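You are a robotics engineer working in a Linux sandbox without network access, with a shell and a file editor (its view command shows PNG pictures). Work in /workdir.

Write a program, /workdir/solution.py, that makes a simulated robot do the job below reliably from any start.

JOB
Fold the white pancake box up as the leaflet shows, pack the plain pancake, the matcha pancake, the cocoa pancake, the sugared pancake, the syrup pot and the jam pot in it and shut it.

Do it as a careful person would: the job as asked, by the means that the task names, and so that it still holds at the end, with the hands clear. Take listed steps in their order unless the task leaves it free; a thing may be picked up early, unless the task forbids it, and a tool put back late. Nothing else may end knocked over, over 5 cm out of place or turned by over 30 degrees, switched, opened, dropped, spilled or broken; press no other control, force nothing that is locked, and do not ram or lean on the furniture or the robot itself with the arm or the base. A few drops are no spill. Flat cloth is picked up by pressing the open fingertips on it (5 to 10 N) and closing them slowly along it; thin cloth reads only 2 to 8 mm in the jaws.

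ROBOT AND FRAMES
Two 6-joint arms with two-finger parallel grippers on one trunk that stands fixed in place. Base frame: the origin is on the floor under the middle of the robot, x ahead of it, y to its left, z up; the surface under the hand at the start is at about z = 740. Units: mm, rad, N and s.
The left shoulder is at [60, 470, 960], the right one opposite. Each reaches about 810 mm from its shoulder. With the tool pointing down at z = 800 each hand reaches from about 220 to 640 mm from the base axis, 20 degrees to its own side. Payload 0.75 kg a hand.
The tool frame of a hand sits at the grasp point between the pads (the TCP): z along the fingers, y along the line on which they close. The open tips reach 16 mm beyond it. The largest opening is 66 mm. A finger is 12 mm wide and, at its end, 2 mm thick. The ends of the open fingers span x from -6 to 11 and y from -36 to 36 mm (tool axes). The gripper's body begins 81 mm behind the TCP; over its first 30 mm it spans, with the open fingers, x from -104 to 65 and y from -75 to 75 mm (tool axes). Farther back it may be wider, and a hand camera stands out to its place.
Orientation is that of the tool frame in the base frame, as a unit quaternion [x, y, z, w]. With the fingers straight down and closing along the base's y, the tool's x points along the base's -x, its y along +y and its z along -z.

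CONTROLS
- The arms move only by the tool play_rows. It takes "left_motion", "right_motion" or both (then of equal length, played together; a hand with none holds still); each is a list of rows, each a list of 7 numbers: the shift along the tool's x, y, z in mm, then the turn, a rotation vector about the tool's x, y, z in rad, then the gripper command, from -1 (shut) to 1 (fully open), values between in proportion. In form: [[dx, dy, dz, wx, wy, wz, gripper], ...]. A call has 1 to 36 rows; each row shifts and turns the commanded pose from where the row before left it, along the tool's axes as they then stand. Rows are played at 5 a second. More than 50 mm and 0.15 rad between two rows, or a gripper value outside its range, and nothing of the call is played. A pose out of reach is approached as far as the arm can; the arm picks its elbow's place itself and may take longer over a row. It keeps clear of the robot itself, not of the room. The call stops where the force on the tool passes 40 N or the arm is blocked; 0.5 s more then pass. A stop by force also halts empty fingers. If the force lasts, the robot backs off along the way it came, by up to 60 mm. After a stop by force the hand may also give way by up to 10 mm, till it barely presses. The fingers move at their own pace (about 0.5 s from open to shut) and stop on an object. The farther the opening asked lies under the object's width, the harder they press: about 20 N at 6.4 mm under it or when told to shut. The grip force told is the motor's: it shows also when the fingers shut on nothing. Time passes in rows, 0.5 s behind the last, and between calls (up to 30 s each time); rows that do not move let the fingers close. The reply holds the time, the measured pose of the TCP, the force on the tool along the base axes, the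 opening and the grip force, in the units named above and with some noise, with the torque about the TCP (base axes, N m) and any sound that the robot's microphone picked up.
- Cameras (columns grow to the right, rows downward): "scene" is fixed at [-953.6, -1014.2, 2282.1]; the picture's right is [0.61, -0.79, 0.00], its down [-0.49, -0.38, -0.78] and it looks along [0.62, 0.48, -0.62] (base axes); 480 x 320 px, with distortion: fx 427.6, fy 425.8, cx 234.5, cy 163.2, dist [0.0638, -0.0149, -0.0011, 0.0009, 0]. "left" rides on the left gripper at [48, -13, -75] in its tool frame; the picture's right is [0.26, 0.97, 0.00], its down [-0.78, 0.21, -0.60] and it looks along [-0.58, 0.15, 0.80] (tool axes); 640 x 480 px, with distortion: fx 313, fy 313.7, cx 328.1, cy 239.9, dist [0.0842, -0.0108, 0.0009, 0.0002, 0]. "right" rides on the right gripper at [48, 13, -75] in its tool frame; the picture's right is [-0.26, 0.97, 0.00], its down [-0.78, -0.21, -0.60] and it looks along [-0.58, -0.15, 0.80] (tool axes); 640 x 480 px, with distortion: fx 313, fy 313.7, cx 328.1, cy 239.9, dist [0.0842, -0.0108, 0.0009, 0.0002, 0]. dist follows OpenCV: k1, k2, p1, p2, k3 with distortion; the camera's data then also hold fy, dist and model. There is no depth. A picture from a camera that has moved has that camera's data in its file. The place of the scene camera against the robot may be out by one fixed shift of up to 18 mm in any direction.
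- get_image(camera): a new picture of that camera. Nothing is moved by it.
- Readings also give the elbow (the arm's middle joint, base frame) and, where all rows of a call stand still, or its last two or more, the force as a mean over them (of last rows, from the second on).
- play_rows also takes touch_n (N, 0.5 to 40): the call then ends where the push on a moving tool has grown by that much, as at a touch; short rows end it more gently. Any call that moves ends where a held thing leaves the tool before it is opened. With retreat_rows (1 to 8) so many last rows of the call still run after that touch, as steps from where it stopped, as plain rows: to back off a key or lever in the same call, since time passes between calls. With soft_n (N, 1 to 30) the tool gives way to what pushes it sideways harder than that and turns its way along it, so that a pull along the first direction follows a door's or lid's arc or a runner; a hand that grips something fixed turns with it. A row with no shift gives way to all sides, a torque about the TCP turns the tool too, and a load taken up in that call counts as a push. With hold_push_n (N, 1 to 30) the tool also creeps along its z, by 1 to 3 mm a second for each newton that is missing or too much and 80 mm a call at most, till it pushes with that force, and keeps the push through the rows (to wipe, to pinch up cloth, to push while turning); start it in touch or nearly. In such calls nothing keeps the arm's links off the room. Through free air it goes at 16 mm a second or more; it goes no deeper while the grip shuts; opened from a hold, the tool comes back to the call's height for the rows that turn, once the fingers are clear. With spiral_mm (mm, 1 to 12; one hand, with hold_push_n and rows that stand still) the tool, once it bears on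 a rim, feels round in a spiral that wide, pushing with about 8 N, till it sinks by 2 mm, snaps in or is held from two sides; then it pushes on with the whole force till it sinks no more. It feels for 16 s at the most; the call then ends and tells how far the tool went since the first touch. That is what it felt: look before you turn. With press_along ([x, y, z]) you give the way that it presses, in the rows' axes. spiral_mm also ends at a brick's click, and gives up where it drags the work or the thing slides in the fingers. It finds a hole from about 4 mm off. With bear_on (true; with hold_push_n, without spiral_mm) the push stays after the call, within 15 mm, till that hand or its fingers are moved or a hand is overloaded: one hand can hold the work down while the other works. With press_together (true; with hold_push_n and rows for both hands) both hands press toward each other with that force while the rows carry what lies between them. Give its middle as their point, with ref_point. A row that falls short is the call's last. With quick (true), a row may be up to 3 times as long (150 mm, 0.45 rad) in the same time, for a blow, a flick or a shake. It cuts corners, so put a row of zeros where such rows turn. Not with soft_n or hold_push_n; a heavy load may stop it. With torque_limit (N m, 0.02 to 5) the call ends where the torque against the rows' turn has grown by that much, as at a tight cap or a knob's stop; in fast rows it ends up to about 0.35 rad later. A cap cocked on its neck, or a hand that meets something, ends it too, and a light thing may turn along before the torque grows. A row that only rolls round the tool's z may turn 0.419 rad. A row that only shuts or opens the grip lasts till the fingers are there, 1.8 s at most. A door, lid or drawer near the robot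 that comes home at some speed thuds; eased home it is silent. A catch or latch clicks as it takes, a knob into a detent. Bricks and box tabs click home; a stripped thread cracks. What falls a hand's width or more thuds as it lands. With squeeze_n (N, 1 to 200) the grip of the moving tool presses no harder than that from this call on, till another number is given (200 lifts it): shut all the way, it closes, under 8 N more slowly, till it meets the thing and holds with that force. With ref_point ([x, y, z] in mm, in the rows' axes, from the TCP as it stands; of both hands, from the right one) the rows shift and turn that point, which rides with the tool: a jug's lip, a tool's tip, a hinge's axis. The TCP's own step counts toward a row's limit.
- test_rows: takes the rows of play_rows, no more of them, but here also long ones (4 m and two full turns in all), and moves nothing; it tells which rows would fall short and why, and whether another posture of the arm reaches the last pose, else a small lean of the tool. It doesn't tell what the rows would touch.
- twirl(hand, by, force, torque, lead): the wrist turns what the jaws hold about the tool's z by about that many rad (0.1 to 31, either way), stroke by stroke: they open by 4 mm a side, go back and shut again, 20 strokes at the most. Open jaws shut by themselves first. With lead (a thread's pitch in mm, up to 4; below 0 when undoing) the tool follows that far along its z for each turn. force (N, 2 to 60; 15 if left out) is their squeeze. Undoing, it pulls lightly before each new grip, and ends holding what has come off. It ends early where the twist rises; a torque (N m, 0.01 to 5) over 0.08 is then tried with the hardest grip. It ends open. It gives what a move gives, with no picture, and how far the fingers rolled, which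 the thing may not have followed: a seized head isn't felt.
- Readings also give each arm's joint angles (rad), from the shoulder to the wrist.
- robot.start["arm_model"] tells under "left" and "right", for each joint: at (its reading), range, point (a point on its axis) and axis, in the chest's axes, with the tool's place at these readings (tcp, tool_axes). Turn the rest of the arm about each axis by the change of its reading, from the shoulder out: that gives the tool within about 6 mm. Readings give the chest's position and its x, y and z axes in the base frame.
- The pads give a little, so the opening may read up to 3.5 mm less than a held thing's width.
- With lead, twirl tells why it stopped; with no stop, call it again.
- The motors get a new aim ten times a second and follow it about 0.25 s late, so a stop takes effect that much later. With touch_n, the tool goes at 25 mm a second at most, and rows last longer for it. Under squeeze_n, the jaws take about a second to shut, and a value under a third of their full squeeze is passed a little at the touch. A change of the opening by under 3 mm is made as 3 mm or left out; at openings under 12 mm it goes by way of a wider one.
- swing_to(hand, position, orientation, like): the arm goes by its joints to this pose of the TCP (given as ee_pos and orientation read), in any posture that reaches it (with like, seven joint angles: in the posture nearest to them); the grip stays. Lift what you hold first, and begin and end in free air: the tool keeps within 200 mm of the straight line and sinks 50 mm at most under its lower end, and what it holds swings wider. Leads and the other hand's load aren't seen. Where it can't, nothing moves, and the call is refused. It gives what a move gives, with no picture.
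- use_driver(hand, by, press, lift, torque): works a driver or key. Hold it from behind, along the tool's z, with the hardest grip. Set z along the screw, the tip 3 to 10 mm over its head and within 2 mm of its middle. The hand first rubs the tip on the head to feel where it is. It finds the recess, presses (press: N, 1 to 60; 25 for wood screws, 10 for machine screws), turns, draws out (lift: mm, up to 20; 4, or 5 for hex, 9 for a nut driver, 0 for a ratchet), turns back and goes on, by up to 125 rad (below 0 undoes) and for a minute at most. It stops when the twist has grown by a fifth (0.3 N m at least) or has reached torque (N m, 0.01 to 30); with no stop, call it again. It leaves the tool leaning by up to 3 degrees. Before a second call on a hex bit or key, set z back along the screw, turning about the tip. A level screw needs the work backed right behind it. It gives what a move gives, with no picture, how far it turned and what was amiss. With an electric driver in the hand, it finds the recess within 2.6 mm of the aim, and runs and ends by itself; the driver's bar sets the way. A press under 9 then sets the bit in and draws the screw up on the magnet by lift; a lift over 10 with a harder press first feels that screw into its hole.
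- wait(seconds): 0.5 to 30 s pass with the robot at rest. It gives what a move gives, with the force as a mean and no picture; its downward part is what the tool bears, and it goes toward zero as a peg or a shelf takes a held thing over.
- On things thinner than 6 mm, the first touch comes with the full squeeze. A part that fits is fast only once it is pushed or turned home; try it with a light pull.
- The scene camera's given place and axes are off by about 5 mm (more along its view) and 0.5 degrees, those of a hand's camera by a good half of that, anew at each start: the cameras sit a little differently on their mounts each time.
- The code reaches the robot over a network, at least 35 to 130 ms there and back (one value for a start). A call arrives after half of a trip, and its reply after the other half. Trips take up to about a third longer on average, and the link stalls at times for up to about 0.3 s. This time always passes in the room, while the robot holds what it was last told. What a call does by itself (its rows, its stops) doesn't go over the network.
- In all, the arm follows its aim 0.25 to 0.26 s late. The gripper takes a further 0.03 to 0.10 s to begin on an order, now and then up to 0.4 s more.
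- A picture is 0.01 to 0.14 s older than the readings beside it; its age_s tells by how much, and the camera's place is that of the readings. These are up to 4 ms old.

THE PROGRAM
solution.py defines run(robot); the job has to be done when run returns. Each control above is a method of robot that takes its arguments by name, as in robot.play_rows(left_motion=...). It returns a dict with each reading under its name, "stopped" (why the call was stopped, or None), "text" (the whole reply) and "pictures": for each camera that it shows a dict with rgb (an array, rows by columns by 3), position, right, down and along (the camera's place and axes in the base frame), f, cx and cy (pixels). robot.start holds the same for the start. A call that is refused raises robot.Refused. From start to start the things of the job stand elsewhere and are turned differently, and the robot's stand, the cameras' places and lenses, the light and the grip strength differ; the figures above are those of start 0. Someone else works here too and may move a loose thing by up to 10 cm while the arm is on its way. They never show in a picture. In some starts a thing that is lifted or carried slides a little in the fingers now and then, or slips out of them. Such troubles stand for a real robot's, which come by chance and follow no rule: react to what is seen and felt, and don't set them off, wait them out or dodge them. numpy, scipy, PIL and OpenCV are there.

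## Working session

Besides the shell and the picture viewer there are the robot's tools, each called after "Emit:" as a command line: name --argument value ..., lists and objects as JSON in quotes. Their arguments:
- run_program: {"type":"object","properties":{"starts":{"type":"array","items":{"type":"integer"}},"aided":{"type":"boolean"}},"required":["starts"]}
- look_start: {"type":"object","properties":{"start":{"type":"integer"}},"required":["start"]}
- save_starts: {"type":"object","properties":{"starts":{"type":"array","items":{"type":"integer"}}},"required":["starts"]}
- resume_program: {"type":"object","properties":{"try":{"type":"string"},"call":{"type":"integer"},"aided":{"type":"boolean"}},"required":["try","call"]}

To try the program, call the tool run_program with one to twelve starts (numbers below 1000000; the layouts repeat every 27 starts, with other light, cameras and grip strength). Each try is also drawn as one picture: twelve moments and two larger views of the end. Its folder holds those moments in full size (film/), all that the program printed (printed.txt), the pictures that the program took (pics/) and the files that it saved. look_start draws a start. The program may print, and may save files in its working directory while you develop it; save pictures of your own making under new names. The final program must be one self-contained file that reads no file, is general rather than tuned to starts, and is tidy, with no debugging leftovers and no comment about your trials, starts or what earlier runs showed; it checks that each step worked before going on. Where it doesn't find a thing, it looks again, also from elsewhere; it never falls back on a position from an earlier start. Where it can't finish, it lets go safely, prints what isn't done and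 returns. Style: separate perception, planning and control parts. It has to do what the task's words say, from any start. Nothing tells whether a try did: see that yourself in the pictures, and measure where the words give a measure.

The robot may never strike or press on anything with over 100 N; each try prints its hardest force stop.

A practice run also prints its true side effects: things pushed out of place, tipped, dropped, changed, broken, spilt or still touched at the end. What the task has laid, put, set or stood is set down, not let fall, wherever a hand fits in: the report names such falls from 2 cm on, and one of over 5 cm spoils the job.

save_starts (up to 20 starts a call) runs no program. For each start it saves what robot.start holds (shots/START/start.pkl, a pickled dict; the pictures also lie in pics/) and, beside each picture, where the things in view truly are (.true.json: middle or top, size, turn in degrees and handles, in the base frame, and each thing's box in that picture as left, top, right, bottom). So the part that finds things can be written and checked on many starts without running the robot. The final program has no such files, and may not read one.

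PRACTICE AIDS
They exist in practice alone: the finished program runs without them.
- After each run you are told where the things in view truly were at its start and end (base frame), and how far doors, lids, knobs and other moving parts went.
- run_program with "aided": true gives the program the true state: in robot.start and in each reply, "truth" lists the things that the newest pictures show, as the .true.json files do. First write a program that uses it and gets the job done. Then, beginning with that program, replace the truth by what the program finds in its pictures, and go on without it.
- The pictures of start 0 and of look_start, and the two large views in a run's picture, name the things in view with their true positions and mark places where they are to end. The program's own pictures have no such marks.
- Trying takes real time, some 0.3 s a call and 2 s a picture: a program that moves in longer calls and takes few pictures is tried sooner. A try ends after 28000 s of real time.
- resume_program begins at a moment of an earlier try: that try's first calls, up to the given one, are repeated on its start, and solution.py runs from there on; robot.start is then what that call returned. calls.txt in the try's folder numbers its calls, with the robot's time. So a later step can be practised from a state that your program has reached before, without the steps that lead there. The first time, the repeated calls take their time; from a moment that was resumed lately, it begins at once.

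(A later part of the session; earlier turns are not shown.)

```bash
cd /workdir; cat src/40_plan.py; cat dev/lg dev/vb; dev/stub end False
```

```text
# ======================================================================================
# Planning: way points in the box's frame
# ======================================================================================

UP = vec(0, 0, 1)
CLEAR = 95.0  # fingertip height that clears the standing walls
OVERHEAD = 270.0  # and the open lid
ROLL_AT = -30.0  # where along the front wall the left hand works
SQUARE = pointing(0, 22, 180)  # the jaws close across the front wall
ON_THE_RIDGE = pointing(135, 35, 225)
HOLDING = {"left": pointing(-85, 35, 95), "right": pointing(90, 35, -90)}

# Where the cameras look from: fingertips (x, y, height), heading, tilt and the camera's side.
PARK = {"left": (330, 370, 260, -30, 10, 150), "right": (330, -400, 260, 30, 10, -150)}
SURVEY = {
    "right": [(300, -40, 180, -15, 30, -180), (330, -100, 220, 75, 30, 90), (390, -410, 200, 105, 30, -135),
              (430, -380, 200, -90, 40, -30)],
    "left": [(420, 190, 260, -90, 30, 30), (310, 70, 190, 45, 40, 15), (310, -60, 180, -45, 30, 45),
             (360, -10, 210, -135, 30, 165)],
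}
CLOSE_UPS = {
    "right": [(440, -50, 200, -30, 40, 15), (400, -100, 150, 120, 40, -75), (320, -160, 170, 30, 40, -135),
              (400, -220, 130, 90, 40, 75), (310, -280, 110, -105, 40, -180), (280, -420, 130, 75, 40, -180)],
    "left": [(460, -40, 120, -90, 30, -15), (360, 80, 120, 105, 20, -30), (340, 120, 130, -30, 40, 0),
             (290, 40, 120, 45, 40, 105), (290, -90, 130, -90, 40, -150), (370, 200, 170, -135, 40, 90)],
}
TRAY_VIEWS = [(300, 390, 320, 135, 10, 105), (390, 280, 300, -165, 20, 150), (340, 270, 320, -135, 10, 195),
              (470, 200, 300, -60, 30, 255)]
WIDER_VIEWS = [(420, 400, 300, 0, 10, 180), (470, 230, 280, -20, 15, 165), (400, 130, 280, -60, 15, 120),
               (330, 150, 280, -90, 15, 45)]
FROM_BEHIND = (0, -135, 205, 90, 15, -90)  # these go with the box
FROM_THE_FRONT = (0, 145, 205, -90, 15, 90)
BEFORE_THE_FRONT = (0, 220, 230, -90, 15, 90)
OVER_THE_BOX = (-40, 70, 180, 0, 8, 90)
OVER_THE_LID = (30, -210, 315, 65, 30, 90)
ORIGIN = Box((0, 0, 0))


def way(box, point, axes, grip=None, force=(0, 0, 0)):
    return Way(box.pose @ frame(axes, point), grip, box.pose[:3, :3] @ np.asarray(force, float))


def raised(point, height):
    return vec(point[0], point[1], height)


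def lifted(pose, height):
    return frame(pose[:3, :3], raised(pose[:3, 3], max(pose[2, 3], TABLE + height)))


def reaching(hand, point, swerve, tilt):
    """Fingertips at a point, tilted toward a heading `swerve` off the line from the shoulder, the camera behind."""
    dx, dy, _ = point - SHOULDER[hand]
    heading = np.degrees(np.arctan2(dy, dx)) + swerve
    return frame(pointing(heading, tilt, heading + 180), point)


def moved(ways, shift):
    return [w._replace(pose=frame(origin=shift) @ w.pose) for w in ways]


def tip_reach(axes, normal):
    """How far the shut fingertips stand out from their middle toward a face."""
    return 4.9 * abs(axes[:, 0] @ normal) + 2.0 * abs(axes[:, 1] @ normal)


def outer_pad(axes, inward, grip):
    """From the end of the pad that faces `inward` to midway between the fingertips."""
    across = axes[:, 1] * np.sign(axes[:, 1] @ inward)
    return across * grip / 2 + UP * tip_reach(axes, UP)


def sweep(box, count, folds):
    """The box in `count` even stages while the named creases go through the given angles."""
    return [box.folded({name: np.interp(t, np.linspace(0, 1, len(angles)), angles) for name, angles in folds.items()})
            for t in np.linspace(0, 1, count)]


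def plan_drag(arm, box, there):
    """Where a fingertip presses the blank, before and after a drag; far from the other one, to turn it."""
    def ends(u, v, tilt):
        return [reaching(arm.hand, carry(b.pose, (u, v, CARD + 4.9 * sind(tilt))), swerve, tilt) for b in (box, there)]

    def merit(poses):
        return min(20, *(arm.ease(Way(lifted(T, height))) for T in poses for height in (0, CLEAR)),
                   *(145 - abs(T[0, 3] - b.place[0]) for T, b in zip(poses, (box, there))))

    swerve, rows = (-20, (170, 115)) if arm.hand == "left" else (20, (-308, -265, -200))
    return max((ends(u, v, tilt) for v in rows for u in (0, -60, 60) for tilt in (15, 25, 0, 35)), key=merit)


def plan_hold(box, spot, axes, load=25, height=CARD):
    return way(box, (*spot, height + tip_reach(axes, UP)), axes, 0, -load * UP)


def plan_pry(stages, panel, edge, axes, push, lift, grip=OPEN):
    """Set a pad on the table against a flat panel's cut edge and swing the edge up by friction."""
    box, inward = stages[0], -vec(*PANELS[panel].outward, 0)
    offset = outer_pad(axes, inward, grip)
    start = vec(*edge, 0) + offset
    reach = [way(box, start - 8 * inward + UP * z, axes, grip) for z in (CLEAR, 10)]
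    land = way(box, start - 8 * inward - 2.5 * UP, axes, grip, -4 * UP)
    touch = [way(box, start - 8 * inward, axes, grip, -1 * UP),
             way(box, start, axes, grip, 4 * inward - 2.5 * UP),
             way(box, start, axes, grip, push * inward - 3 * UP)]
    swing = []
    for i, stage in enumerate(stages):
        T = stage.panel(panel)
        force = T[:3, :3] @ (push * inward + lift * min(1, i / 3) * UP)
        swing.append(way(box, carry(T, (*edge, 0)) + offset, axes, grip, force))
    return reach, land, touch, swing


def plan_push(stages, panel, spot, axes, grips, loads):
    """Swing a panel through its stages with one pad's end on its outer face."""
    inward = -vec(*PANELS[panel].outward, 0)
    ways = []
    for stage, grip, load in zip(stages, np.broadcast_to(grips, len(stages)), np.broadcast_to(loads, len(stages))):
        T = stage.panel(panel)
        point = carry(T, (*spot, 0))
        point[2] = max(point[2], 2.5)
        ways.append(way(stage, point + outer_pad(axes, inward, grip), axes, grip, load * T[:3, 2] * bool(ways)))
    return ways


def plan_side(box, side, angle):
    s = PANELS[side].outward[0]
    axes = rot([np.radians(10), 0, 0]) @ pointing(90 + 90 * s, 8, 90 - 6 * s)
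    grips = np.interp(range(10), (3, 6), (OPEN, 28))
    return (plan_pry(sweep(box, 9, {side: (0, 45)}), side, (s * 154.6, -20), axes, 11, 3.5),
            plan_push(sweep(box, 10, {side: (5, angle)}), side, (s * 145, -20), axes, grips, np.linspace(1, 10, 10)))


def plan_righting(box, side):
    """Push a side that leans out back up."""
    s = PANELS[side].outward[0]
    axes = pointing(-95, 35, 90) if s < 0 else pointing(-72, 45, 108)
    return plan_push(sweep(box, 4, {side: (46, 86)}), side, (s * 146, 70), axes, 0, 1)


def plan_front(box, angle):
    """Pry the inner wall's edge up, push the front wall up by it, and go back."""
    axes = pointing(-90, 35, 180)
    pried = sweep(box, 9, {"top": (0, 20, 40, 60), "inner": (0, 14, 14, 14)})
    pushed = sweep(box, 10, {"front": (0, angle), "top": [5] + 9 * [40], "inner": [0] + 9 * [7]})
    return (plan_pry(pried, "inner", (20, 192.6), pointing(-90, 25, 180), 8, 3, 28),
            plan_push(pushed, "inner", (20, 178), axes, 40, 2), way(box, (20, 215, 60), axes))


def plan_roll(box):
    """One fingertip leads the inner wall over and down; the other comes to hold the front wall.

    The front wall is kept short of upright: past that it swings the ears in under the inner wall.
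    A wall that is curled already is first set up by that other fingertip.
    """
    def span(lead, other, push=(0, 0, 0)):
        _, dv, dz = other - lead
        tilt = np.degrees(np.arctan2(-dz, dv))
        axes = pointing(-90, tilt, 180) @ rot([0, -np.radians(np.interp(tilt, (0, 35), (22, 0))), 0])
        return way(box, (lead + other) / 2, axes, np.hypot(dv, dz), push)

    ways = []
    for front, curl in zip(np.interp(range(16), (0, 5, 11, 15), (25, 80, 83, 88)),
                           np.interp(range(16), (0, 5, 10, 15), (24, 50, 95, 142))):
        T = box.folded({"front": front, "top": curl / 2, "inner": curl / 2}).panel("inner")
        lead = carry(T, (ROLL_AT, 180, 0))
        other = vec(ROLL_AT, 87, 14) if curl > 100 else lead + 64 * vec(0, cosd(35), -sind(35))
        ways.append(span(lead, other, 3 * T[:3, 2] * ((0, 0, 1) if curl > 60 else bool(ways))))
    if box.folds["top"] + box.folds["inner"] < 70:
        return [way(box, (ROLL_AT, 215, 60), pointing(-90, 35, 180), 40)] + ways
    heels = [outside(stage, "front", 102, ROLL_AT) for stage in sweep(box, 7, {"front": (box.folds["front"] - 10, 84)})]
    rising = [span(heel + OPEN * vec(0, -cosd(50), sind(50)), heel) for heel in heels]
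    return [Way(rising[0].pose @ frame(origin=(0, 0, -70)), OPEN)] + rising + ways[-5:]


def plan_pinch(box, grip):
    """The jaws round the foot of the double wall, the outer pad at the front wall's face."""
    return way(box, (ROLL_AT, min(84 - grip / 2, 78.5), 8), SQUARE, grip)


def plan_ear(box, ear, angle):
    """The outer pad pushes the ear round low down, so that the side does not lean in and jam it."""
    s, t = np.sign(PANELS[ear].hinge)
    ways = []
    for a in np.linspace(min(box.folds[ear], 0) - 12, angle, 13):
        heading = -90 * t - s * t * np.interp(a, (40, 120), (8, -15 * (s > 0)))
        axes = pointing(heading, 35 + 5 * t, 90 * t)
        T = box.folded({ear: a, PANELS[ear].parent: 88}).panel(ear)
        gap = tip_reach(axes, T[:3, 2]) + np.interp(a, (0, 90), (6, 0))
        ways.append(way(box, carry(T, (s * 113, t * 124, -gap)) + outer_pad(axes, vec(-s, 0, 0), 60), axes, 60))
    return ways


def plan_grip(box, grip):
    return way(box, (-15, 78, 26), SQUARE, grip)


def plan_back(box, angle):
    """The holding hand level and tipped; the other one's ways in under the flap, and up with it."""
    level, edge = plan_grip(box, 0), box.pose @ frame(origin=(0, 83, 0))
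    tipped = Way(edge @ frame(rot([np.radians(-13), 0, 0])) @ inverse(edge) @ level.pose)
    axes = pointing(90, 45, 180)
    stages = sweep(box, 13, {"back": (5, 45, angle, angle), "lid": (0, 10, 12, 41), "flap": (0, 3, 3, 3)})
    return (level, tipped, [way(box, (0, v, 15), axes, 0) for v in (-350, -310)],
            plan_push(stages, "flap", (0, -312), axes, 0, 0))


def plan_turn(stages, panel, tip, fingers, camera):
    """Take a panel by its faces and lead it through its stages: the frames short of it, and on it."""
    z = vec(cosd(fingers), sind(fingers), 0)
    x = camera * np.cross(UP, z)
    grasp = frame(np.c_[x, np.cross(z, x), z], (*tip, CARD / 2))
    poses = [stage.pose @ stage.panel(panel) @ grasp for stage in stages]
    return [pose @ frame(origin=(0, 0, -60)) for pose in poses], poses


def plan_wing(box, wing, angle):
    s = PANELS[wing].outward[0]
    return plan_turn(sweep(box, 11, {wing: (box.folds[wing], angle)}), wing, (s * 125, -244), 87 + s * 22, s)


def plan_flap(box, flap, angle):
    back = box.folds["back"]
    return plan_turn(sweep(box, 11, {flap: (box.folds[flap], angle), "back": (back, back - 5)}), flap, (0, -303), 60, 1)


def straddle(box, rear, front, lean=0):
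    """The ends of the two pads at two points, one behind the other."""
    _, dv, dz = front - rear
    axes = pointing(90, np.degrees(np.arctan2(dz, dv)), 180) @ rot([0, -np.radians(lean), 0])
    return way(box, (rear + front) / 2 - axes[:, 2] * 4.9 * sind(lean), axes, np.hypot(dv, dz))


def outside(box, panel, v, u=0):
    return carry(box.panel(panel), (u, v, 0))


def plan_lid_over(box):
    """The upper finger swings back wall and lid up, sliding down the lid till the lower one backs the wall."""
    ways = []
    stages = sweep(box, 13, {"back": (15, 60, 90, 90), "lid": (15, 22, 28, 55)})
    for i, stage in enumerate(stages):
        front = outside(stage, "lid", np.interp(i, (2, 8), (-265, -188)))
        tilt = np.interp(i, (8, 12), (62, 46))
        ways.append(straddle(box, front - 64 * vec(0, cosd(tilt), sind(tilt)), front))
    return ways


def plan_tuck(box):
    """One finger bends the flap in behind the front wall, the other one pushes the lid down."""
    bend, lower, press = [], [], []
    lids = np.maximum((52, 53, 60, 63), min(box.folds["lid"], 70))
    for stage in sweep(box, 7, {"back": (90, 90), "lid": lids[:3], "flap": (15, 65, 115)}):
        front = outside(stage, "flap", -318)
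        bend.append(straddle(box, front - vec(0, 60, min(0, -(stage.folds["flap"] - 65) / 4)), front, 10))
    for stage in sweep(box, 5, {"back": (90, 90), "lid": (lids[3], 76), "flap": (115, 115)}):
        lower.append(straddle(box, outside(stage, "lid", -230) + 4 * UP, outside(stage, "flap", -318), 10))
    for stage, v in zip(sweep(box, 4, {"back": (90, 90), "lid": (79, 91)}), (72, 78, 80, 80)):
        press.append(straddle(box, outside(stage, "lid", -235), vec(0, v, 61), 10))
    approach = [way(box, (0, 110, z), pointing(-90, tilt, 180)) for z, tilt in ((80, 40), (180, 20))]
    return approach + moved(bend[:1], 25 * UP) + bend[:1], bend, lower, press


# A stage of the work: the hardest way points of each hand, the rectangles (half width, front) that the box
# takes up, and the place (x, y) that suits arms without errors.
Work = namedtuple("Work", "left right space usual")


def ear_ways(ears):
    return [w for ear in ears for w in plan_ear(ORIGIN.folded({ear: -12}), ear, 155)[::6]]


def back_ear_work():
    return Work([plan_hold(ORIGIN, (0, 55), HOLDING["left"])], ear_ways(BACK_EARS), [(130, 140), (100, 190)], (400, -125))


def side_work():
    right = ear_ways(BACK_EARS)
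    for side in SIDES:
        (reach, land, _, _), _ = plan_side(ORIGIN, side, 155)
        right += moved([reach[0], land], vec(6, 4, 0) * (side == "far side"))  # the first side shoves the box a little
    return Work([plan_hold(ORIGIN, (0, 35), HOLDING["left"])], right, [(160, 140), (100, 190)], (410, -135))


def front_wall_work():
    left = [plan_righting(ORIGIN, side)[0] for side in SIDES]
    left += [plan_roll(ORIGIN)[-1], *(way(ORIGIN, (ROLL_AT, 66, z), SQUARE) for z in (3, 70))]
    right = [way(ORIGIN, (40, 78, z), ON_THE_RIDGE) for z in (50, CLEAR)]
    return Work(left, right, [(150, 130), (100, 186), (45, 212)], (390, -120))


def front_work():
    work = front_wall_work()
    return work._replace(left=work.left + ear_ways(FRONT_EARS))


def lid_work():
    _, _, lower, press = plan_tuck(ORIGIN)
    wings = [plan_wing(ORIGIN.folded({"back": 44, "lid": 18}), wing, 150) for wing in WINGS]
    right = [Way(T) for out, poses in wings for T in (lifted(out[0], 240), out[0], poses[0], poses[-1])]
    return Work([lower[0], press[0]], right, [(190, -50), (105, 92)], (360, -20))


def spare(arms, room, work, place):
    """The least margin that a stage has at a place: to the arms' limits, other things and the table's edge."""
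    shift = on_table(*place) @ inverse(ORIGIN.pose)
    u, v, _ = carry(inverse(shift), np.pad(room.obstacles, ((0, 0), (0, 1)))).T
    gaps = [np.max([abs(u) - half, v - front, -340 - v], 0).min(initial=99) for half, front in work.space]
    eases = [arms[hand].ease(w._replace(pose=shift @ w.pose)) for hand in HANDS for w in getattr(work, hand)]
    return min(*gaps, *eases, place[0] - room.edge - 60)


def choose_place(arms, room, work):
    places = [vec(*work.usual, 0) + (dx, dy, 0) for dx in range(-32, 33, 8) for dy in range(-32, 33, 8)]
    places.sort(key=lambda place: np.linalg.norm(place[:2] - work.usual))
    return max(places, key=lambda place: min(14, spare(arms, room, work, place)))


SPOTS = [("pot", (0, -30)), ("pot", (0, 26))] + [("pancake", (u, v)) for v in (-32, 28) for u in (54, -54)]
WIDTHS = {"pot": 42.0, "pancake": 54.0}
GRASP = 11.0  # height of the fingertips over the foot of what they carry
GRASP_LEVEL = TABLE + CARD + GRASP


def fills(box, item, kind, spot):
    return item.kind == kind and np.linalg.norm(carry(box.pose, (*spot, 0))[:2] - item.place) < 14


def is_packed(box, item):
    return any(fills(box, item, *spot) for spot in SPOTS)


def waiting(box, items, kind):
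    return [item for item in items if item.kind == kind and not is_packed(box, item)]


def hand_points(opening):
    """Points along the fingers' edges and round the gripper's body, in the fingertip frame."""
    back = np.arange(0.0, 80, 3)
    fingers = [np.c_[x, s * (opening / 2 + y), -back]
               for s in (-1, 1) for x in (-5 - 0.21 * back, 5 + 0.31 * back) for y in (0 * back, 2 + 0.515 * back)]
    body = sides_of([(62, 75, -97), (62, -75, -97), (-107, -75, -97), (-107, 75, -97)])
    return np.vstack(fingers + [np.linspace(a, b, 50) for a, b in body])


def crowding(box, others, points):
    """How badly points of the hand come near the box and the other things."""
    gaps = [(carry(inverse(box.pose @ box.panel(slab.panel)), points) @ slab.normals.T - slab.offsets).max(-1)
            for slab in SLABS]
    gaps += [np.maximum(np.linalg.norm(points[..., :2] - other.place, axis=-1) - WIDTHS[other.kind] / 2,
                        points[..., 2] - TOP_LEVEL) for other in others]
    return (np.maximum(7 - np.min(gaps, 0), 0) ** 2).sum(-1)


def plan_carry(box, start, end, grasp):
    """Fingertip frames from one place to the other: low, over the wall, and turning about the vertical only."""
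    tilt, first, last = grasp
    poses = []
    for t in np.linspace(0, 1, 25):
        point = start + t * (end - start)
        u, v, _ = abs(carry(inverse(box.pose), (*point, 0)))
        lift = np.interp(max(u - 104, v - 84), (45, 80), (66, 40))
        poses.append(reaching("left", vec(*point, GRASP_LEVEL + lift), first + t * (last - first), tilt))
    down = [frame(T[:3, :3], raised(T[:3, 3], GRASP_LEVEL)) for T in (poses[0], poses[-1])]
    return [frame(origin=raised(5 * T[:3, 2], 0)) @ T for T in (down[0], *poses, down[1])]


def choose_grasp(arm, box, item, end, others):
    """The tilt, and the swerves at both ends, that leave the arm and the fingers most room."""
    def strain(pose):
        return max(15 - arm.ease(Way(pose)), 0) ** 3

    def best(place, tilt):
        swerves = np.arange(-150, 151, 10)
        poses = [reaching("left", vec(*place, GRASP_LEVEL), swerve, tilt) for swerve in swerves]
        costs = crowding(box, others, np.array([carry(T, hand) + raised(5 * T[:3, 2], 0) for T in poses]))
        costs += [strain(T) + strain(lifted(T, 80)) for T in poses] + abs(swerves) / 30
        return costs.min(), swerves[costs.argmin()]

    hand, options = hand_points(WIDTHS[item.kind] + 10), []
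    for tilt in (-12, -6, 0, 6, 12, 18, 24):
        (cost0, first), (cost1, last) = best(item.place, tilt), best(end, tilt)
        way_cost = max(map(strain, plan_carry(box, item.place, end, (tilt, first, last))))
        options.append((cost0 + cost1 + way_cost + abs(tilt - 6) / 6, (tilt, first, last)))
    return min(options)


def choose_item(arm, box, items, kind, end):
    """The thing to take next, and its grasp. One that lies astray in the box comes first."""
    options = []
    for item in waiting(box, items, kind):
        cost, grasp = choose_grasp(arm, box, item, end, [other for other in items if other is not item])
        options.append(((not near([item], box.place[:2], 100), cost), item, grasp))
    return min(options, key=lambda option: option[0])[1:]
#!/usr/bin/env python3
import sys,glob,re
n=int(sys.argv[1]) if len(sys.argv)>1 else 1; skip=sys.argv[2] if len(sys.argv)>2 else None
for d in sorted(glob.glob('/workdir/runs/*'))[-n:]:
    print('==',d.split('/')[-1]); c={l.split()[1]:l.split()[0] for l in open(d+'/calls.txt') if 'wait' in l}; ck=[]; cr=[]
    for l in open(d+'/log.txt'):
        l=l.rstrip()
        if l.startswith('CKPT'): ck.append(l.split()[1].replace('fold_','')+'/'+c.get(l.split()[-1],'?')); continue
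        if l.startswith(' c '): cr.append(l[3:]); continue
        if not(skip and re.search(skip,l)): print(l.replace(' look','')[:220])
    print(*cr,sep=', '); print(*ck)
#!/bin/sh
# vb pattern [n-th last run] [lines]
grep -h "$1" $(sh /workdir/dev/last.sh ${2:-1})/verb.txt | sed 's/ [nf]be [0-9]*//g; s/  */ /g' | cut -c1-170 | head -${3:-40}
```

```bash
cd /workdir; cat src/20_see.py src/25_items.py
```

```text
# ======================================================================================
# Perception
# ======================================================================================

def camera_frame(picture):
    axes = Rotation.from_matrix(np.c_[picture["right"], picture["down"], picture["along"]])
    return frame(axes.as_matrix(), picture["position"])


def warmth(rgb):
    return np.log(rgb[..., 0] / rgb[..., 2])


class View:
    """A hand camera's picture, with the fingers blanked out, and the joint angles it was taken at."""

    def __init__(self, hand, picture, eye, opening):
        self.hand, self.eye = hand, eye
        self.joints = backward(hand, camera_frame(picture) @ inverse(eye))
        self.focal = vec(picture["f"], picture.get("fy", picture["f"]))
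        self.centre = vec(picture["cx"], picture["cy"])
        self.dist = vec(*picture.get("dist", np.zeros(5)))
        self.rgb = cv2.GaussianBlur(picture["rgb"].astype(np.float32), (0, 0), 0.7) + 4
        self.rgb[self.fingers(opening)] = np.nan

    def fingers(self, opening):
        height, width = self.rgb.shape[:2]
        pixels = np.stack(np.meshgrid(np.arange(4, width, 8), np.arange(4, height, 8)), -1)
        x, y, z = carry(self.eye, self.rays(pixels)[..., None, :] * np.arange(24, 130, 2)[:, None]).T
        back, out = 16 - z, abs(y) - opening / 2
        ridge = 11 + 0.33 * back + 0.5 * np.clip(back - 48, 0, 14) - 0.25 * out
        inside = (back > -2) & (out > -2.5) & (out < 5 + 0.55 * back) & (x > -3 - 0.22 * back) & (x < ridge)
        return cv2.resize(np.uint8(inside.any(0).T) * 255, (width, height)) > 0

    def camera(self, error):
        eye = frame(rot(error[9:12]) @ self.eye[:3, :3], self.eye[:3, 3] + error[6:9])
        return true_tool(self.hand, self.joints, error) @ eye

    def rays(self, pixels):
        flat = ((pixels - self.centre) / self.focal).reshape(-1, 1, 2)
        flat = cv2.undistortPoints(flat, np.eye(3), self.dist)[:, 0]
        return unit(np.c_[flat, np.ones(len(flat))]).reshape(*pixels.shape[:-1], 3)

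    def project(self, points):
        """Pixels of points given in the camera's frame."""
        x, y = np.moveaxis(np.clip(points[..., :2] / np.maximum(points[..., 2:], 1), -1.7, 1.7), -1, 0)
        k1, k2, p1, p2, k3 = self.dist
        r = x * x + y * y
        radial = 1 + r * (k1 + r * (k2 + r * k3))
        radial = np.where(r < 2.5, radial, 1)
        return np.stack([x * radial + 2 * p1 * x * y + p2 * (r + 2 * x * x),
                         y * radial + 2 * p2 * x * y + p1 * (r + 2 * y * y)], -1) * self.focal + self.centre

    def colours(self, pixels):
        """Colours at a grid of pixels; NaN where nothing is seen."""
        return cv2.remap(self.rgb, np.float32(pixels), None, cv2.INTER_LINEAR, borderValue=(np.nan,) * 3)

    def colours_at(self, error, points):
        return self.colours(self.project(carry(inverse(self.camera(error)), points)))


# ---- The box's edges: white faces against brown cut edges and the brown table ----------------

NOTHING, FACE, CUT = range(3)
Slab = namedtuple("Slab", "panel normals offsets kinds")
Matches = namedtuple("Matches", "panels points normals targets tried")


def sides_of(outline):
    corners = np.array(outline, float)
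    return list(zip(corners, np.roll(corners, -1, 0)))


def make_slab(name, outline):
    creases = [p for key, p in PANELS.items() if p.parent and name in (key, p.parent)]
    planes = [(0, 0, 1, CARD, FACE), (0, 0, -1, 0, FACE)]
    for a, b in sides_of(outline):
        normal = unit(vec(b[1] - a[1], a[0] - b[0]))
        normal *= np.sign(normal @ (a - np.mean(outline, 0)))
        creased = any(abs(((a + b) / 2 - p.hinge) @ p.outward) < 1.5 for p in creases)
        planes.append((*normal, 0, normal @ a, FACE if creased else CUT))
    planes = np.array(planes)
    return Slab(name, planes[:, :3], planes[:, 3], planes[:, 4])


def make_rims(shapes):
    """For each panel, points along its outline on both faces, each with a neighbour along the outline."""
    rims = {name: [] for name in PANELS}
    for name, outline in shapes:
        for a, b in sides_of(outline):
            count = int(np.linalg.norm(b - a) / 8)
            for t in (np.arange(count) + 0.5) / max(count, 1):
                point = a + t * (b - a)
                rims[name] += [[(*point, z), (*(point + unit(b - a)), z)] for z in (0, CARD)]
    return {name: np.array(points) for name, points in rims.items()}


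SHAPES = [(name, panel.outline) for name, panel in PANELS.items()] + [("inner", tab) for tab in TABS]
SLABS = [make_slab(*shape) for shape in SHAPES]
RIMS = make_rims(SHAPES + [("base", slot) for slot in SLOTS])


def trace(box, origin, rays):
    """What each ray meets first, and how far off (box frame)."""
    kinds, depths = np.full(len(rays), NOTHING), np.full(len(rays), np.inf)
    for slab in SLABS:
        T = box.panel(slab.panel)
        normals = slab.normals @ T[:3, :3].T
        slopes = normals @ rays.T + 1e-12
        cuts = (slab.offsets + normals @ (T[:3, 3] - origin))[:, None] / slopes
        entries = np.where(slopes < 0, cuts, -np.inf)
        entry = entries.max(0)
        hit = (entry > 0) & (entry < depths) & (entry < np.where(slopes > 0, cuts, np.inf).min(0))
        depths[hit], kinds[hit] = entry[hit], slab.kinds[entries[:, hit].argmax(0)]
    u, v, z = (origin + rays * np.minimum(depths, 1e4)[:, None]).T
    (u0, v0), _, (u1, v1), _ = SLOTS[1]
    kinds[(abs(u) > u0) & (abs(u) < u1) & (v > v0) & (v < v1) & (abs(z - CARD) < 0.01)] = CUT
    return kinds, depths


def placed(box, panels, points):
    """Points of the flat blank, each on its panel, in the box's frame."""
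    out = np.empty(points.shape)
    for name in set(panels):
        out[panels == name] = carry(box.panel(name), points[panels == name])
    return out


def expected_edges(view, camera, box, names):
    """The rim points at which the picture should turn from white to brown, and which way it does."""
    panels = np.concatenate([[name] * len(RIMS[name]) for name in names])
    pairs = np.concatenate([RIMS[name] for name in names])
    eye = inverse(box.pose) @ camera
    local = carry(inverse(eye), placed(box, panels, pairs))
    pixels, beside = np.moveaxis(view.project(local), 1, 0)
    normals = unit((beside - pixels)[:, ::-1] * (1, -1) + 1e-9)
    keep = np.flatnonzero(np.isfinite(view.colours(pixels[None])[0, :, 0]))
    if len(keep):
        probes = pixels[keep, None] + normals[keep, None] * vec(-4, -1.5, -0.1, 0.1, 1.5, 4)[:, None]
        kinds, depths = trace(box, eye[:3, 3], view.rays(probes).reshape(-1, 3) @ eye[:3, :3].T)
        white = kinds.reshape(-1, 6) == FACE
        falling = white[:, :3].all(1) & ~white[:, 3:5].any(1)
        rising = white[:, 3:].all(1) & ~white[:, 1:3].any(1)
        normals[keep[rising]] *= -1
        bare = depths.reshape(-1, 6)[:, 2:4].min(1) > np.linalg.norm(local[keep, 0], axis=1) - 3
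        keep = keep[(falling | rising) & bare]
    return panels[keep], pairs[keep, 0], normals[keep], pixels[keep]


def match_edges(view, camera, box, reach, names=PANELS):
    """Look for each expected edge within `reach` pixels."""
    panels, points, normals, pixels = expected_edges(view, camera, box, names)
    if not len(points):
        return Matches(panels, points, normals, pixels, 0)
    step = max(0.5, reach / 30)
    offsets = np.arange(-round(reach / step) - 4, round(reach / step) + 5) * step
    rgb = view.colours(pixels[:, None] + normals[:, None] * offsets[:, None])
    mean = (rgb[:, :-2] + rgb[:, 1:-1] + rgb[:, 2:]) / 3
    inner, outer = mean[:, :-4], mean[:, 4:]
    drop = np.nan_to_num(inner[..., 2] - outer[..., 2])
    clear = drop > np.where(warmth(outer) - warmth(inner) > 0.1, 0.15, 0.24 if reach < 9 else 1) * inner[..., 2]
    peaks = (drop[:, 1:-1] >= drop[:, :-2]) & (drop[:, 1:-1] > drop[:, 2:]) & clear[:, 1:-1]
    merit = peaks * drop[:, 1:-1] * (1 - 0.4 * abs(offsets[4:-4]) / reach)
    found = np.flatnonzero(peaks.any(1))
    best = merit[found].argmax(1)
    before, at, after = (drop[found, best + k] for k in range(3))
    shift = offsets[4:-4][best] + step * (after - before) / (2 * (2 * at - before - after))
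    return Matches(panels[found], points[found], normals[found], pixels[found] + normals[found] * shift[:, None],
                   len(points))


def misfit(view, camera, box, matches):
    local = carry(inverse(camera) @ box.pose, placed(box, matches.panels, matches.points))
    return ((view.project(local) - matches.targets) * matches.normals).sum(1)


def fit_edges(views, model, start, information, reaches, names=PANELS):
    """Fit the numbers from which `model` makes a view's camera and the box, from coarse to fine.

    Gives the numbers, how well they are known, and for each view the share of edges that were found.
    """
    x = start.copy()
    for reach in reaches:
        hessian, slope, shares = information.copy(), information @ (x - start), []
        for view in views:
            matches = match_edges(view, *model(x, view), reach, names)
            shares.append(len(matches.points) / max(matches.tried, 10))
            if len(matches.points) < 5:
                continue
            errors = misfit(view, *model(x, view), matches)
            jacobian = np.array([misfit(view, *model(x + nudge, view), matches) - errors
                                 for nudge in 1e-4 * np.eye(len(x))]) / 1e-4
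            weights = 1 / (1 + (4 * errors / reach) ** 2) / max(1, reach / 3) ** 2
            hessian += (jacobian * weights) @ jacobian.T
            slope += (jacobian * weights) @ errors
        x -= np.linalg.solve(hessian, slope)
    return x, hessian, np.array(shares)


class Calibration:
    """What is known of both arms' errors, learnt from pictures of the flat blank."""

    def __init__(self):
        spread = np.r_[np.radians([3] * 6), [4] * 3, np.radians([0.5] * 3), [5] * 3, np.radians([1] * 3)]
        self.errors = {hand: np.zeros(18) for hand in HANDS}
        self.information = np.diag(np.tile(spread, 2) ** -2.0)

    def learn(self, views, box, reaches):
        """Fit the errors and the blank's place. None, with nothing learnt, if the pictures disagree."""
        def model(x, view):
            return view.camera(x[3:].reshape(2, 18)[HANDS.index(view.hand)]), Box(x[:3])

        start = np.r_[box.place, self.errors["left"], self.errors["right"]]
        x, hessian, shares = fit_edges(views, model, start, block_diag(np.eye(3) / 50**2, self.information), reaches)
        self.shares = shares
        for hand in HANDS:
            if np.percentile([share for share, view in zip(shares, views) if view.hand == hand], 30) < 0.5:
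                return None
        self.errors = dict(zip(HANDS, x[3:].reshape(2, 18)))
        self.information = np.linalg.inv(np.linalg.inv(hessian)[3:, 3:])
        return Box(x[:3])


def rigid(name, loose):
    """A panel and what hangs on it, up to the creases in `loose`."""
    return [name] + [member for key, panel in PANELS.items() if panel.parent == name and key not in loose
                     for member in rigid(key, loose)]


def evidence(view, camera, box, names, reach):
    matches = match_edges(view, camera, box, reach, names)
    return len(matches.points) - 0.45 * matches.tried


def follow_box(view, camera, box, creases, reaches, names=PANELS):
    """Fit the box's place and the named creases, from near by."""
    def model(x, _):
        return camera, Box(x[:3], {**box.folds, **dict(zip(creases, x[3:]))})

    start = vec(*box.place, *(box.folds[name] for name in creases))
    spread = vec(1, 1, 0.4, *[2] * len(creases)) * reaches[0] / 3
    x, _, shares = fit_edges([view], model, start, np.diag(spread**-2), reaches, names)
    return model(x, view)[1], shares[0]


def read_box(view, error, box, loose):
    """The box as the view shows it, and the share of its edges found. `loose` gives ranges for creases in doubt."""
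    camera = view.camera(error)
    box, _ = follow_box(view, camera, box, (), (20, 12, 8, 8, 4), rigid("base", loose))
    for name, (low, high) in loose.items():
        angles = np.arange(low, high, 2.0)
        scores = [evidence(view, camera, box.folded({name: angle}), rigid(name, loose), 3.5) for angle in angles]
        box = box.folded({name: angles[np.argmax(np.convolve(scores, (1, 2, 3, 2, 1), "same"))]})
    return follow_box(view, camera, box, list(loose), (8, 8, 8, 8, 6, 4, 3, 3))


def seek_box(view, error, box, loose):
    """As read_box, for a box that may lie a hand's breadth off."""
    def best(boxes, reach, count):
        return sorted(boxes, key=lambda b: -evidence(view, camera, b, names, reach))[:count]

    camera, names = view.camera(error), rigid("base", loose)
    steps = np.arange(-100, 101, 25)
    boxes = [Box(box.place + (dx, dy, turn), box.folds) for dx in steps for dy in steps for turn in (-14, 0, 14)]
    boxes = [follow_box(view, camera, b, (), (50, 35, 24, 14, 8), names)[0] for b in best(boxes, 28, 16)]
    return read_box(view, error, best(boxes, 4, 1)[0], loose)


# ---- The table from above ---------------------------------------------------------------------

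Room = namedtuple("Room", "edge obstacles")
CELL = 5.0
GRID = np.stack(np.meshgrid(np.arange(100, 800, CELL), np.arange(-700, 600, CELL), [TABLE + CARD], indexing="ij"), -1)[:, :, 0]


def map_table(views, errors):
    """For each view and cell of the table: -1 for wood, 1 for something pale, NaN if unseen."""
    layers = []
    for hand in HANDS:
        rgb = np.array([view.colours_at(errors[hand], GRID) for view in views if view.hand == hand])
        tone = warmth(rgb)
        tone[~(rgb.max(-1) > 0.45 * np.nanmedian(rgb[..., 0]))] = np.nan
        pale, wood = np.nanpercentile(tone, (8, 80))
        layers += list(np.sign((pale + wood) / 2 - tone))
    return np.array(layers)


def footprint(place, corner, shape):
    """The flat blank drawn into a grid of cells that begins at `corner`."""
    image = np.zeros(shape, np.uint8)
    for panel in PANELS.values():
        points = carry(on_table(*place), [(*point, 0) for point in panel.outline])[:, :2]
        cv2.fillPoly(image, [np.int32(np.round((points - corner) / CELL))[:, ::-1]], 1)
    return image


def disc(radius):
    return cv2.getStructuringElement(cv2.MORPH_ELLIPSE, (2 * radius + 1,) * 2)


def find_blank(layers):
    """Roughly where the flat blank lies: pale within its outline, wood around it."""
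    half = 80
    seen = np.pad(np.float32(np.nansum(layers, 0) / (np.isfinite(layers).sum(0) + 0.5)), half)
    best = (-np.inf, None)
    for yaw in range(-180, 180, 3):
        inside = footprint((0, 0, yaw), -half * CELL, (2 * half + 1,) * 2)
        around = cv2.dilate(inside, disc(8)) - inside
        scores = cv2.matchTemplate(seen, np.float32(inside / inside.sum() - around / around.sum()), cv2.TM_CCORR)
        cell = np.unravel_index(scores.argmax(), scores.shape)
        best = max(best, (scores[cell], (*GRID[cell][:2], yaw)))
    return Box(best[1])


def find_room(layers, box):
    """The table's near edge (x), and the places on it (x, y) that are neither wood nor the blank."""
    bare = cv2.dilate(footprint(box.place, GRID[0, 0, :2], GRID.shape[:2]), disc(2)) == 0
    wood = bare & ((layers < 0).sum(0) > 0.4 * np.isfinite(layers).sum(0))
    other = bare & ~wood & (layers > 0).any(0)
    edge = GRID[np.argmax(np.convolve(wood.sum(1) > np.maximum(other.sum(1), 25), np.ones(6), "valid") > 5), 0, 0]
    taken = cv2.morphologyEx(np.uint8(other & (GRID[..., 0] > edge + 25)), cv2.MORPH_OPEN, disc(2))
    return Room(edge, GRID[taken > 0][:, :2])


# ---- Pots and pancakes: round tops that are redder than the wood ---------------------------------

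Item = namedtuple("Item", "kind place merit")
TOPS = {"pot": 21.0, "pancake": 24.5}  # radii
TOP_LEVEL = TABLE + 28.0
SPOKES = np.array([(cosd(a), sind(a), 0) for a in range(0, 360, 8)])


def redness(rgb):
    return np.log(rgb[..., 0] / rgb[..., 1])


def rim_contrast(inner, outer, vivid):
    """How much a vivid colour fades or darkens from one side of a rim to the other."""
    fall = np.maximum(redness(inner) - redness(outer), np.log(inner[..., 0] / outer[..., 0]))
    return fall * (redness(inner) > vivid)


def fit_top(view, error, centre, radius, vivid):
    """Centre and radius of the rim near the given one, and the share of it that shows."""
    for reach in (4, 2.5, 2):
        offsets = np.arange(-reach - 1, reach + 1.1, 0.25)
        rgb = view.colours_at(error, centre + SPOKES[:, None] * (radius + offsets[:, None]))
        contrast = np.nan_to_num(rim_contrast(rgb[:, :-8], rgb[:, 8:], vivid))
        misses = offsets[4:-4][contrast.argmax(1)]
        terms, change = np.c_[SPOKES[:, :2], np.ones(len(SPOKES))], np.zeros(3)
        for _ in range(6):
            weights = (contrast.max(1) > 0.1) / (1 + (2 * (misses - terms @ change)) ** 2)
            change = np.linalg.solve(terms.T * weights @ terms + 0.1 * np.eye(3), terms.T * weights @ misses)
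        centre, radius = centre + (*change[:2], 0), radius + change[2]
    return centre, radius, np.mean(weights > 0.2)


def near(items, place, within):
    return [item for item in items if np.linalg.norm(item.place - place) < within]


def distinct(items):
    kept = []
    for item in sorted(items, key=lambda item: -item.merit):
        if not near(kept, item.place, 35):
            kept.append(item)
    return kept


def find_items(view, error):
    """The pots and pancakes that a view shows from above."""
    eye = view.camera(error)[:3, 3]
    span = np.arange(-1.2, 1.2, 1.5 / (eye[2] - TOP_LEVEL)) * (eye[2] - TOP_LEVEL)
    grid = np.stack(np.meshgrid(eye[0] + span, eye[1] + span, [TOP_LEVEL], indexing="ij"), -1)[:, :, 0]
    rgb = view.colours_at(error, grid)
    vivid = np.nanpercentile(redness(view.rgb), 8) + 0.31
    items = []
    for radius in TOPS.values():
        scores = np.zeros(grid.shape[:2], np.float32)
        for spoke in SPOKES[::2, :2]:
            inner, outer = (np.roll(rgb, np.int32(np.round(-spoke * r / 1.5)), (0, 1)) for r in (radius - 1.7, radius + 2))
            scores += np.clip(np.nan_to_num(rim_contrast(inner, outer, vivid)) / 0.25, 0, 1) / len(SPOKES[::2])
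        for centre in grid[(scores > 0.4) & (scores == cv2.dilate(scores, disc(10)))]:
            centre, size, share = fit_top(view, error, centre, radius, vivid)
            kind = min(TOPS, key=lambda kind: abs(TOPS[kind] - size))
            if share > 0.5 and abs(TOPS[kind] - size) < 2:
                items.append(Item(kind, centre[:2], share * unit(eye - centre)[2]))
    return distinct(items)
```

Emit:
run_program --starts '[0,3]' --aided true

```text
start 0: the program ran to its end; ended at 863 s after 280 calls; force stops 3, the hardest at 44 N; side effects: pancake box is still touched; picture: runs/066_start0/film.png
truly, at the start (base frame, mm): white pancake box middle [356.0, -38.0, 741.0], turned -163.0 degrees; plain pancake middle [477.0, 241.0, 756.0], turned -104.0 degrees; white pancake box inside top [356.0, -40.0, 743.0], turned -163.0 degrees; matcha pancake middle [498.0, 325.0, 756.0], turned -24.0 degrees; cocoa pancake middle [390.0, 262.0, 756.0], turned 56.0 degrees; sugared pancake middle [410.0, 346.0, 756.0], turned 136.0 degrees; syrup pot middle [302.0, 284.0, 756.0], turned 76.0 degrees; jam pot middle [323.0, 367.0, 756.0], turned 76.0 degrees; steel tray middle [398.0, 305.0, 746.0], turned 76.0 degrees; white pancake box front wall middle [324.0, 66.0, 741.0], turned to -0.0 degrees (shut 90.0, open 0.0); white pancake box right side middle [233.0, -76.0, 741.0], turned to 0.0 degrees (shut 90.0, open 0.0); white pancake box wall top middle [315.0, 94.0, 741.0], turned to -0.0 degrees (shut 90.0, open 0.0); white pancake box inner wall middle [306.0, 122.0, 741.0], turned to -0.0 degrees (shut 90.0, open 0.0); white pancake box back wall middle [388.0, -141.0, 741.0], turned to -0.0 degrees (shut 90.0, open 0.0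); white pancake box right back ear middle [265.0, -178.0, 741.0], turned to 0.0 degrees (shut 90.0, open 0.0); white pancake box left front ear middle [447.0, 103.0, 741.0], turned to -0.0 degrees (shut 90.0, open 0.0)
truly, at the end (base frame, mm): white pancake box middle [368.0, -138.0, 741.0], turned -176.0 degrees; plain pancake middle [477.0, 241.0, 756.0], turned -104.0 degrees; white pancake box inside top [368.0, -140.0, 743.0], turned -176.0 degrees; matcha pancake middle [498.0, 325.0, 756.0], turned -24.0 degrees; cocoa pancake middle [390.0, 262.0, 756.0], turned 56.0 degrees; sugared pancake middle [410.0, 346.0, 756.0], turned 136.0 degrees; syrup pot middle [302.0, 284.0, 756.0], turned 76.0 degrees; jam pot middle [323.0, 367.0, 756.0], turned 76.0 degrees; white pancake box back wall middle [376.0, -246.0, 741.0], turned to 0.0 degrees (shut 90.0, open 0.0); white pancake box left back ear middle [453.0, -210.0, 774.0], turned to 89.8 degrees (shut 90.0, open 0.0); white pancake box right front ear middle [291.0, -66.0, 768.0], turned to 92.8 degrees (shut 90.0, open 0.0); white pancake box right back ear middle [302.0, -221.0, 768.0], turned to 90.0 degrees (shut 90.0, open 0.0); white pancake box right side middle [267.0, -145.0, 768.0], turned to 90.1 degrees (shut 90.0, open 0.0); white pancake box left side middle [476.0, -130.0, 767.0], turned to 75.8 degrees (shut 90.0, open 0.0); white pancake box inner wall middle [360.0, -22.0, 814.0], turned to 39.5 degrees (shut 90.0, open 0.0); white pancake box wall top middle [360.0, -21.0, 785.0], turned to 6.3 degrees (shut 90.0, open 0.0)
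truly, parts that move: white pancake box front wall turns from 90 (shut) to 0 (open) degrees: -0 at the start, -0 to 92.2 on the way, 50.5 at the end; white pancake box right side turns from 90 (shut) to 0 (open) degrees: 0 at the start, 0 to 152.4 on the way, 90.1 at the end; white pancake box wall top turns from 90 (shut) to 0 (open) degrees: -0 at the start, -0.1 to 17.3 on the way, 6.3 at the end; white pancake box inner wall turns from 90 (shut) to 0 (open) degrees: -0 at the start, -0 to 70.9 on the way, 39.5 at the end; white pancake box back wall turns from 90 (shut) to 0 (open) degrees: -0 at the start, -0 to 0.1 on the way, 0 at the end; white pancake box right back ear turns from 90 (shut) to 0 (open) degrees: 0 at the start, -50.8 to 152.2 on the way, 90 at the end; white pancake box left front ear turns from 90 (shut) to 0 (open) degrees: -0 at the start, -22.3 to 148.1 on the way, 88.3 at the end; white pancake box left side turns from 90 (shut) to 0 (open) degrees: 0 at the start, 0 to 144.2 on the way, 75.8 at the end

start 3: the program ran to its end; ended at 1774 s after 484 calls; force stops 0; side effects: pancake box front is still touched; pancake box inner is still touched; pancake box left dust is still touched; picture: runs/066_start3/film.png
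truly, at the start (base frame, mm): white pancake box middle [466.0, -124.0, 741.0], turned 180.0 degrees; plain pancake middle [448.0, 315.0, 756.0], turned -10.0 degrees; white pancake box inside top [466.0, -126.0, 743.0], turned 180.0 degrees; matcha pancake middle [364.0, 330.0, 756.0], turned 70.0 degrees; cocoa pancake middle [432.0, 226.0, 756.0], turned 150.0 degrees; sugared pancake middle [348.0, 242.0, 756.0], turned -130.0 degrees; syrup pot middle [416.0, 138.0, 756.0], turned 170.0 degrees; jam pot middle [331.0, 153.0, 756.0], turned 170.0 degrees; white pancake box right front ear middle [339.0, -16.0, 741.0], turned to -0.0 degrees (shut 90.0, open 0.0); white pancake box right side middle [338.0, -124.0, 741.0], turned to 0.0 degrees (shut 90.0, open 0.0); white pancake box front wall middle [467.0, -16.0, 741.0], turned to -0.0 degrees (shut 90.0, open 0.0); white pancake box wall top middle [467.0, 14.0, 741.0], turned to -0.0 degrees (shut 90.0, open 0.0); white pancake box inner wall middle [467.0, 43.0, 741.0], turned to -0.0 degrees (shut 90.0, open 0.0); white pancake box right back ear middle [338.0, -231.0, 741.0], turned to 0.0 degrees (shut 90.0, open 0.0); steel tray middle [390.0, 232.0, 746.0], turned 170.0 degrees; white pancake box back wall middle [466.0, -233.0, 741.0], turned to -0.0 degrees (shut 90.0, open 0.0)
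truly, at the end (base frame, mm): white pancake box middle [355.0, -29.0, 741.0], turned 180.0 degrees; plain pancake middle [448.0, 315.0, 756.0], turned -10.0 degrees; white pancake box inside top [355.0, -31.0, 743.0], turned 180.0 degrees; matcha pancake middle [364.0, 330.0, 756.0], turned 70.0 degrees; cocoa pancake middle [432.0, 226.0, 756.0], turned 150.0 degrees; sugared pancake middle [348.0, 242.0, 756.0], turned -130.0 degrees; syrup pot middle [416.0, 138.0, 756.0], turned 170.0 degrees; jam pot middle [331.0, 153.0, 756.0], turned 170.0 degrees; white pancake box wall top middle [356.0, 49.0, 795.0], turned to 81.1 degrees (shut 90.0, open 0.0); white pancake box inner wall middle [356.0, 46.0, 769.0], turned to 99.4 degrees (shut 90.0, open 0.0); white pancake box front wall middle [356.0, 52.0, 768.0], turned to 89.6 degrees (shut 90.0, open 0.0); white pancake box left lid wing middle [438.0, -221.0, 819.0], turned to 128.6 degrees (shut 90.0, open 0.0); white pancake box lid middle [354.0, -225.0, 803.0], turned to -1.2 degrees (shut 90.0, open 0.0); white pancake box lid flap middle [353.0, -315.0, 841.0], turned to -21.7 degrees (shut 90.0, open 0.0); white pancake box right side middle [253.0, -29.0, 768.0], turned to 88.9 degrees (shut 90.0, open 0.0); white pancake box left side middle [457.0, -30.0, 768.0], turned to 88.9 degrees (shut 90.0, open 0.0)
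truly, parts that move: white pancake box right front ear turns from 90 (shut) to 0 (open) degrees: -0 at the start, -34.4 to 149.9 on the way, 89.6 at the end; white pancake box right side turns from 90 (shut) to 0 (open) degrees: 0 at the start, 0 to 148.2 on the way, 88.9 at the end; white pancake box front wall turns from 90 (shut) to 0 (open) degrees: -0 at the start, -0 to 91 on the way, 89.6 at the end; white pancake box wall top turns from 90 (shut) to 0 (open) degrees: -0 at the start, -0.1 to 86.1 on the way, 81.1 at the end; white pancake box inner wall turns from 90 (shut) to 0 (open) degrees: -0 at the start, -0 to 107.3 on the way, 99.4 at the end; white pancake box right back ear turns from 90 (shut) to 0 (open) degrees: 0 at the start, -34.3 to 150 on the way, 88.9 at the end; white pancake box back wall turns from 90 (shut) to 0 (open) degrees: -0 at the start, -0 to 31.3 on the way, 29.6 at the end; white pancake box lid flap turns from 90 (shut) to 0 (open) degrees: 0 at the start, -41.7 to 2.6 on the way, -21.7 at the end
```

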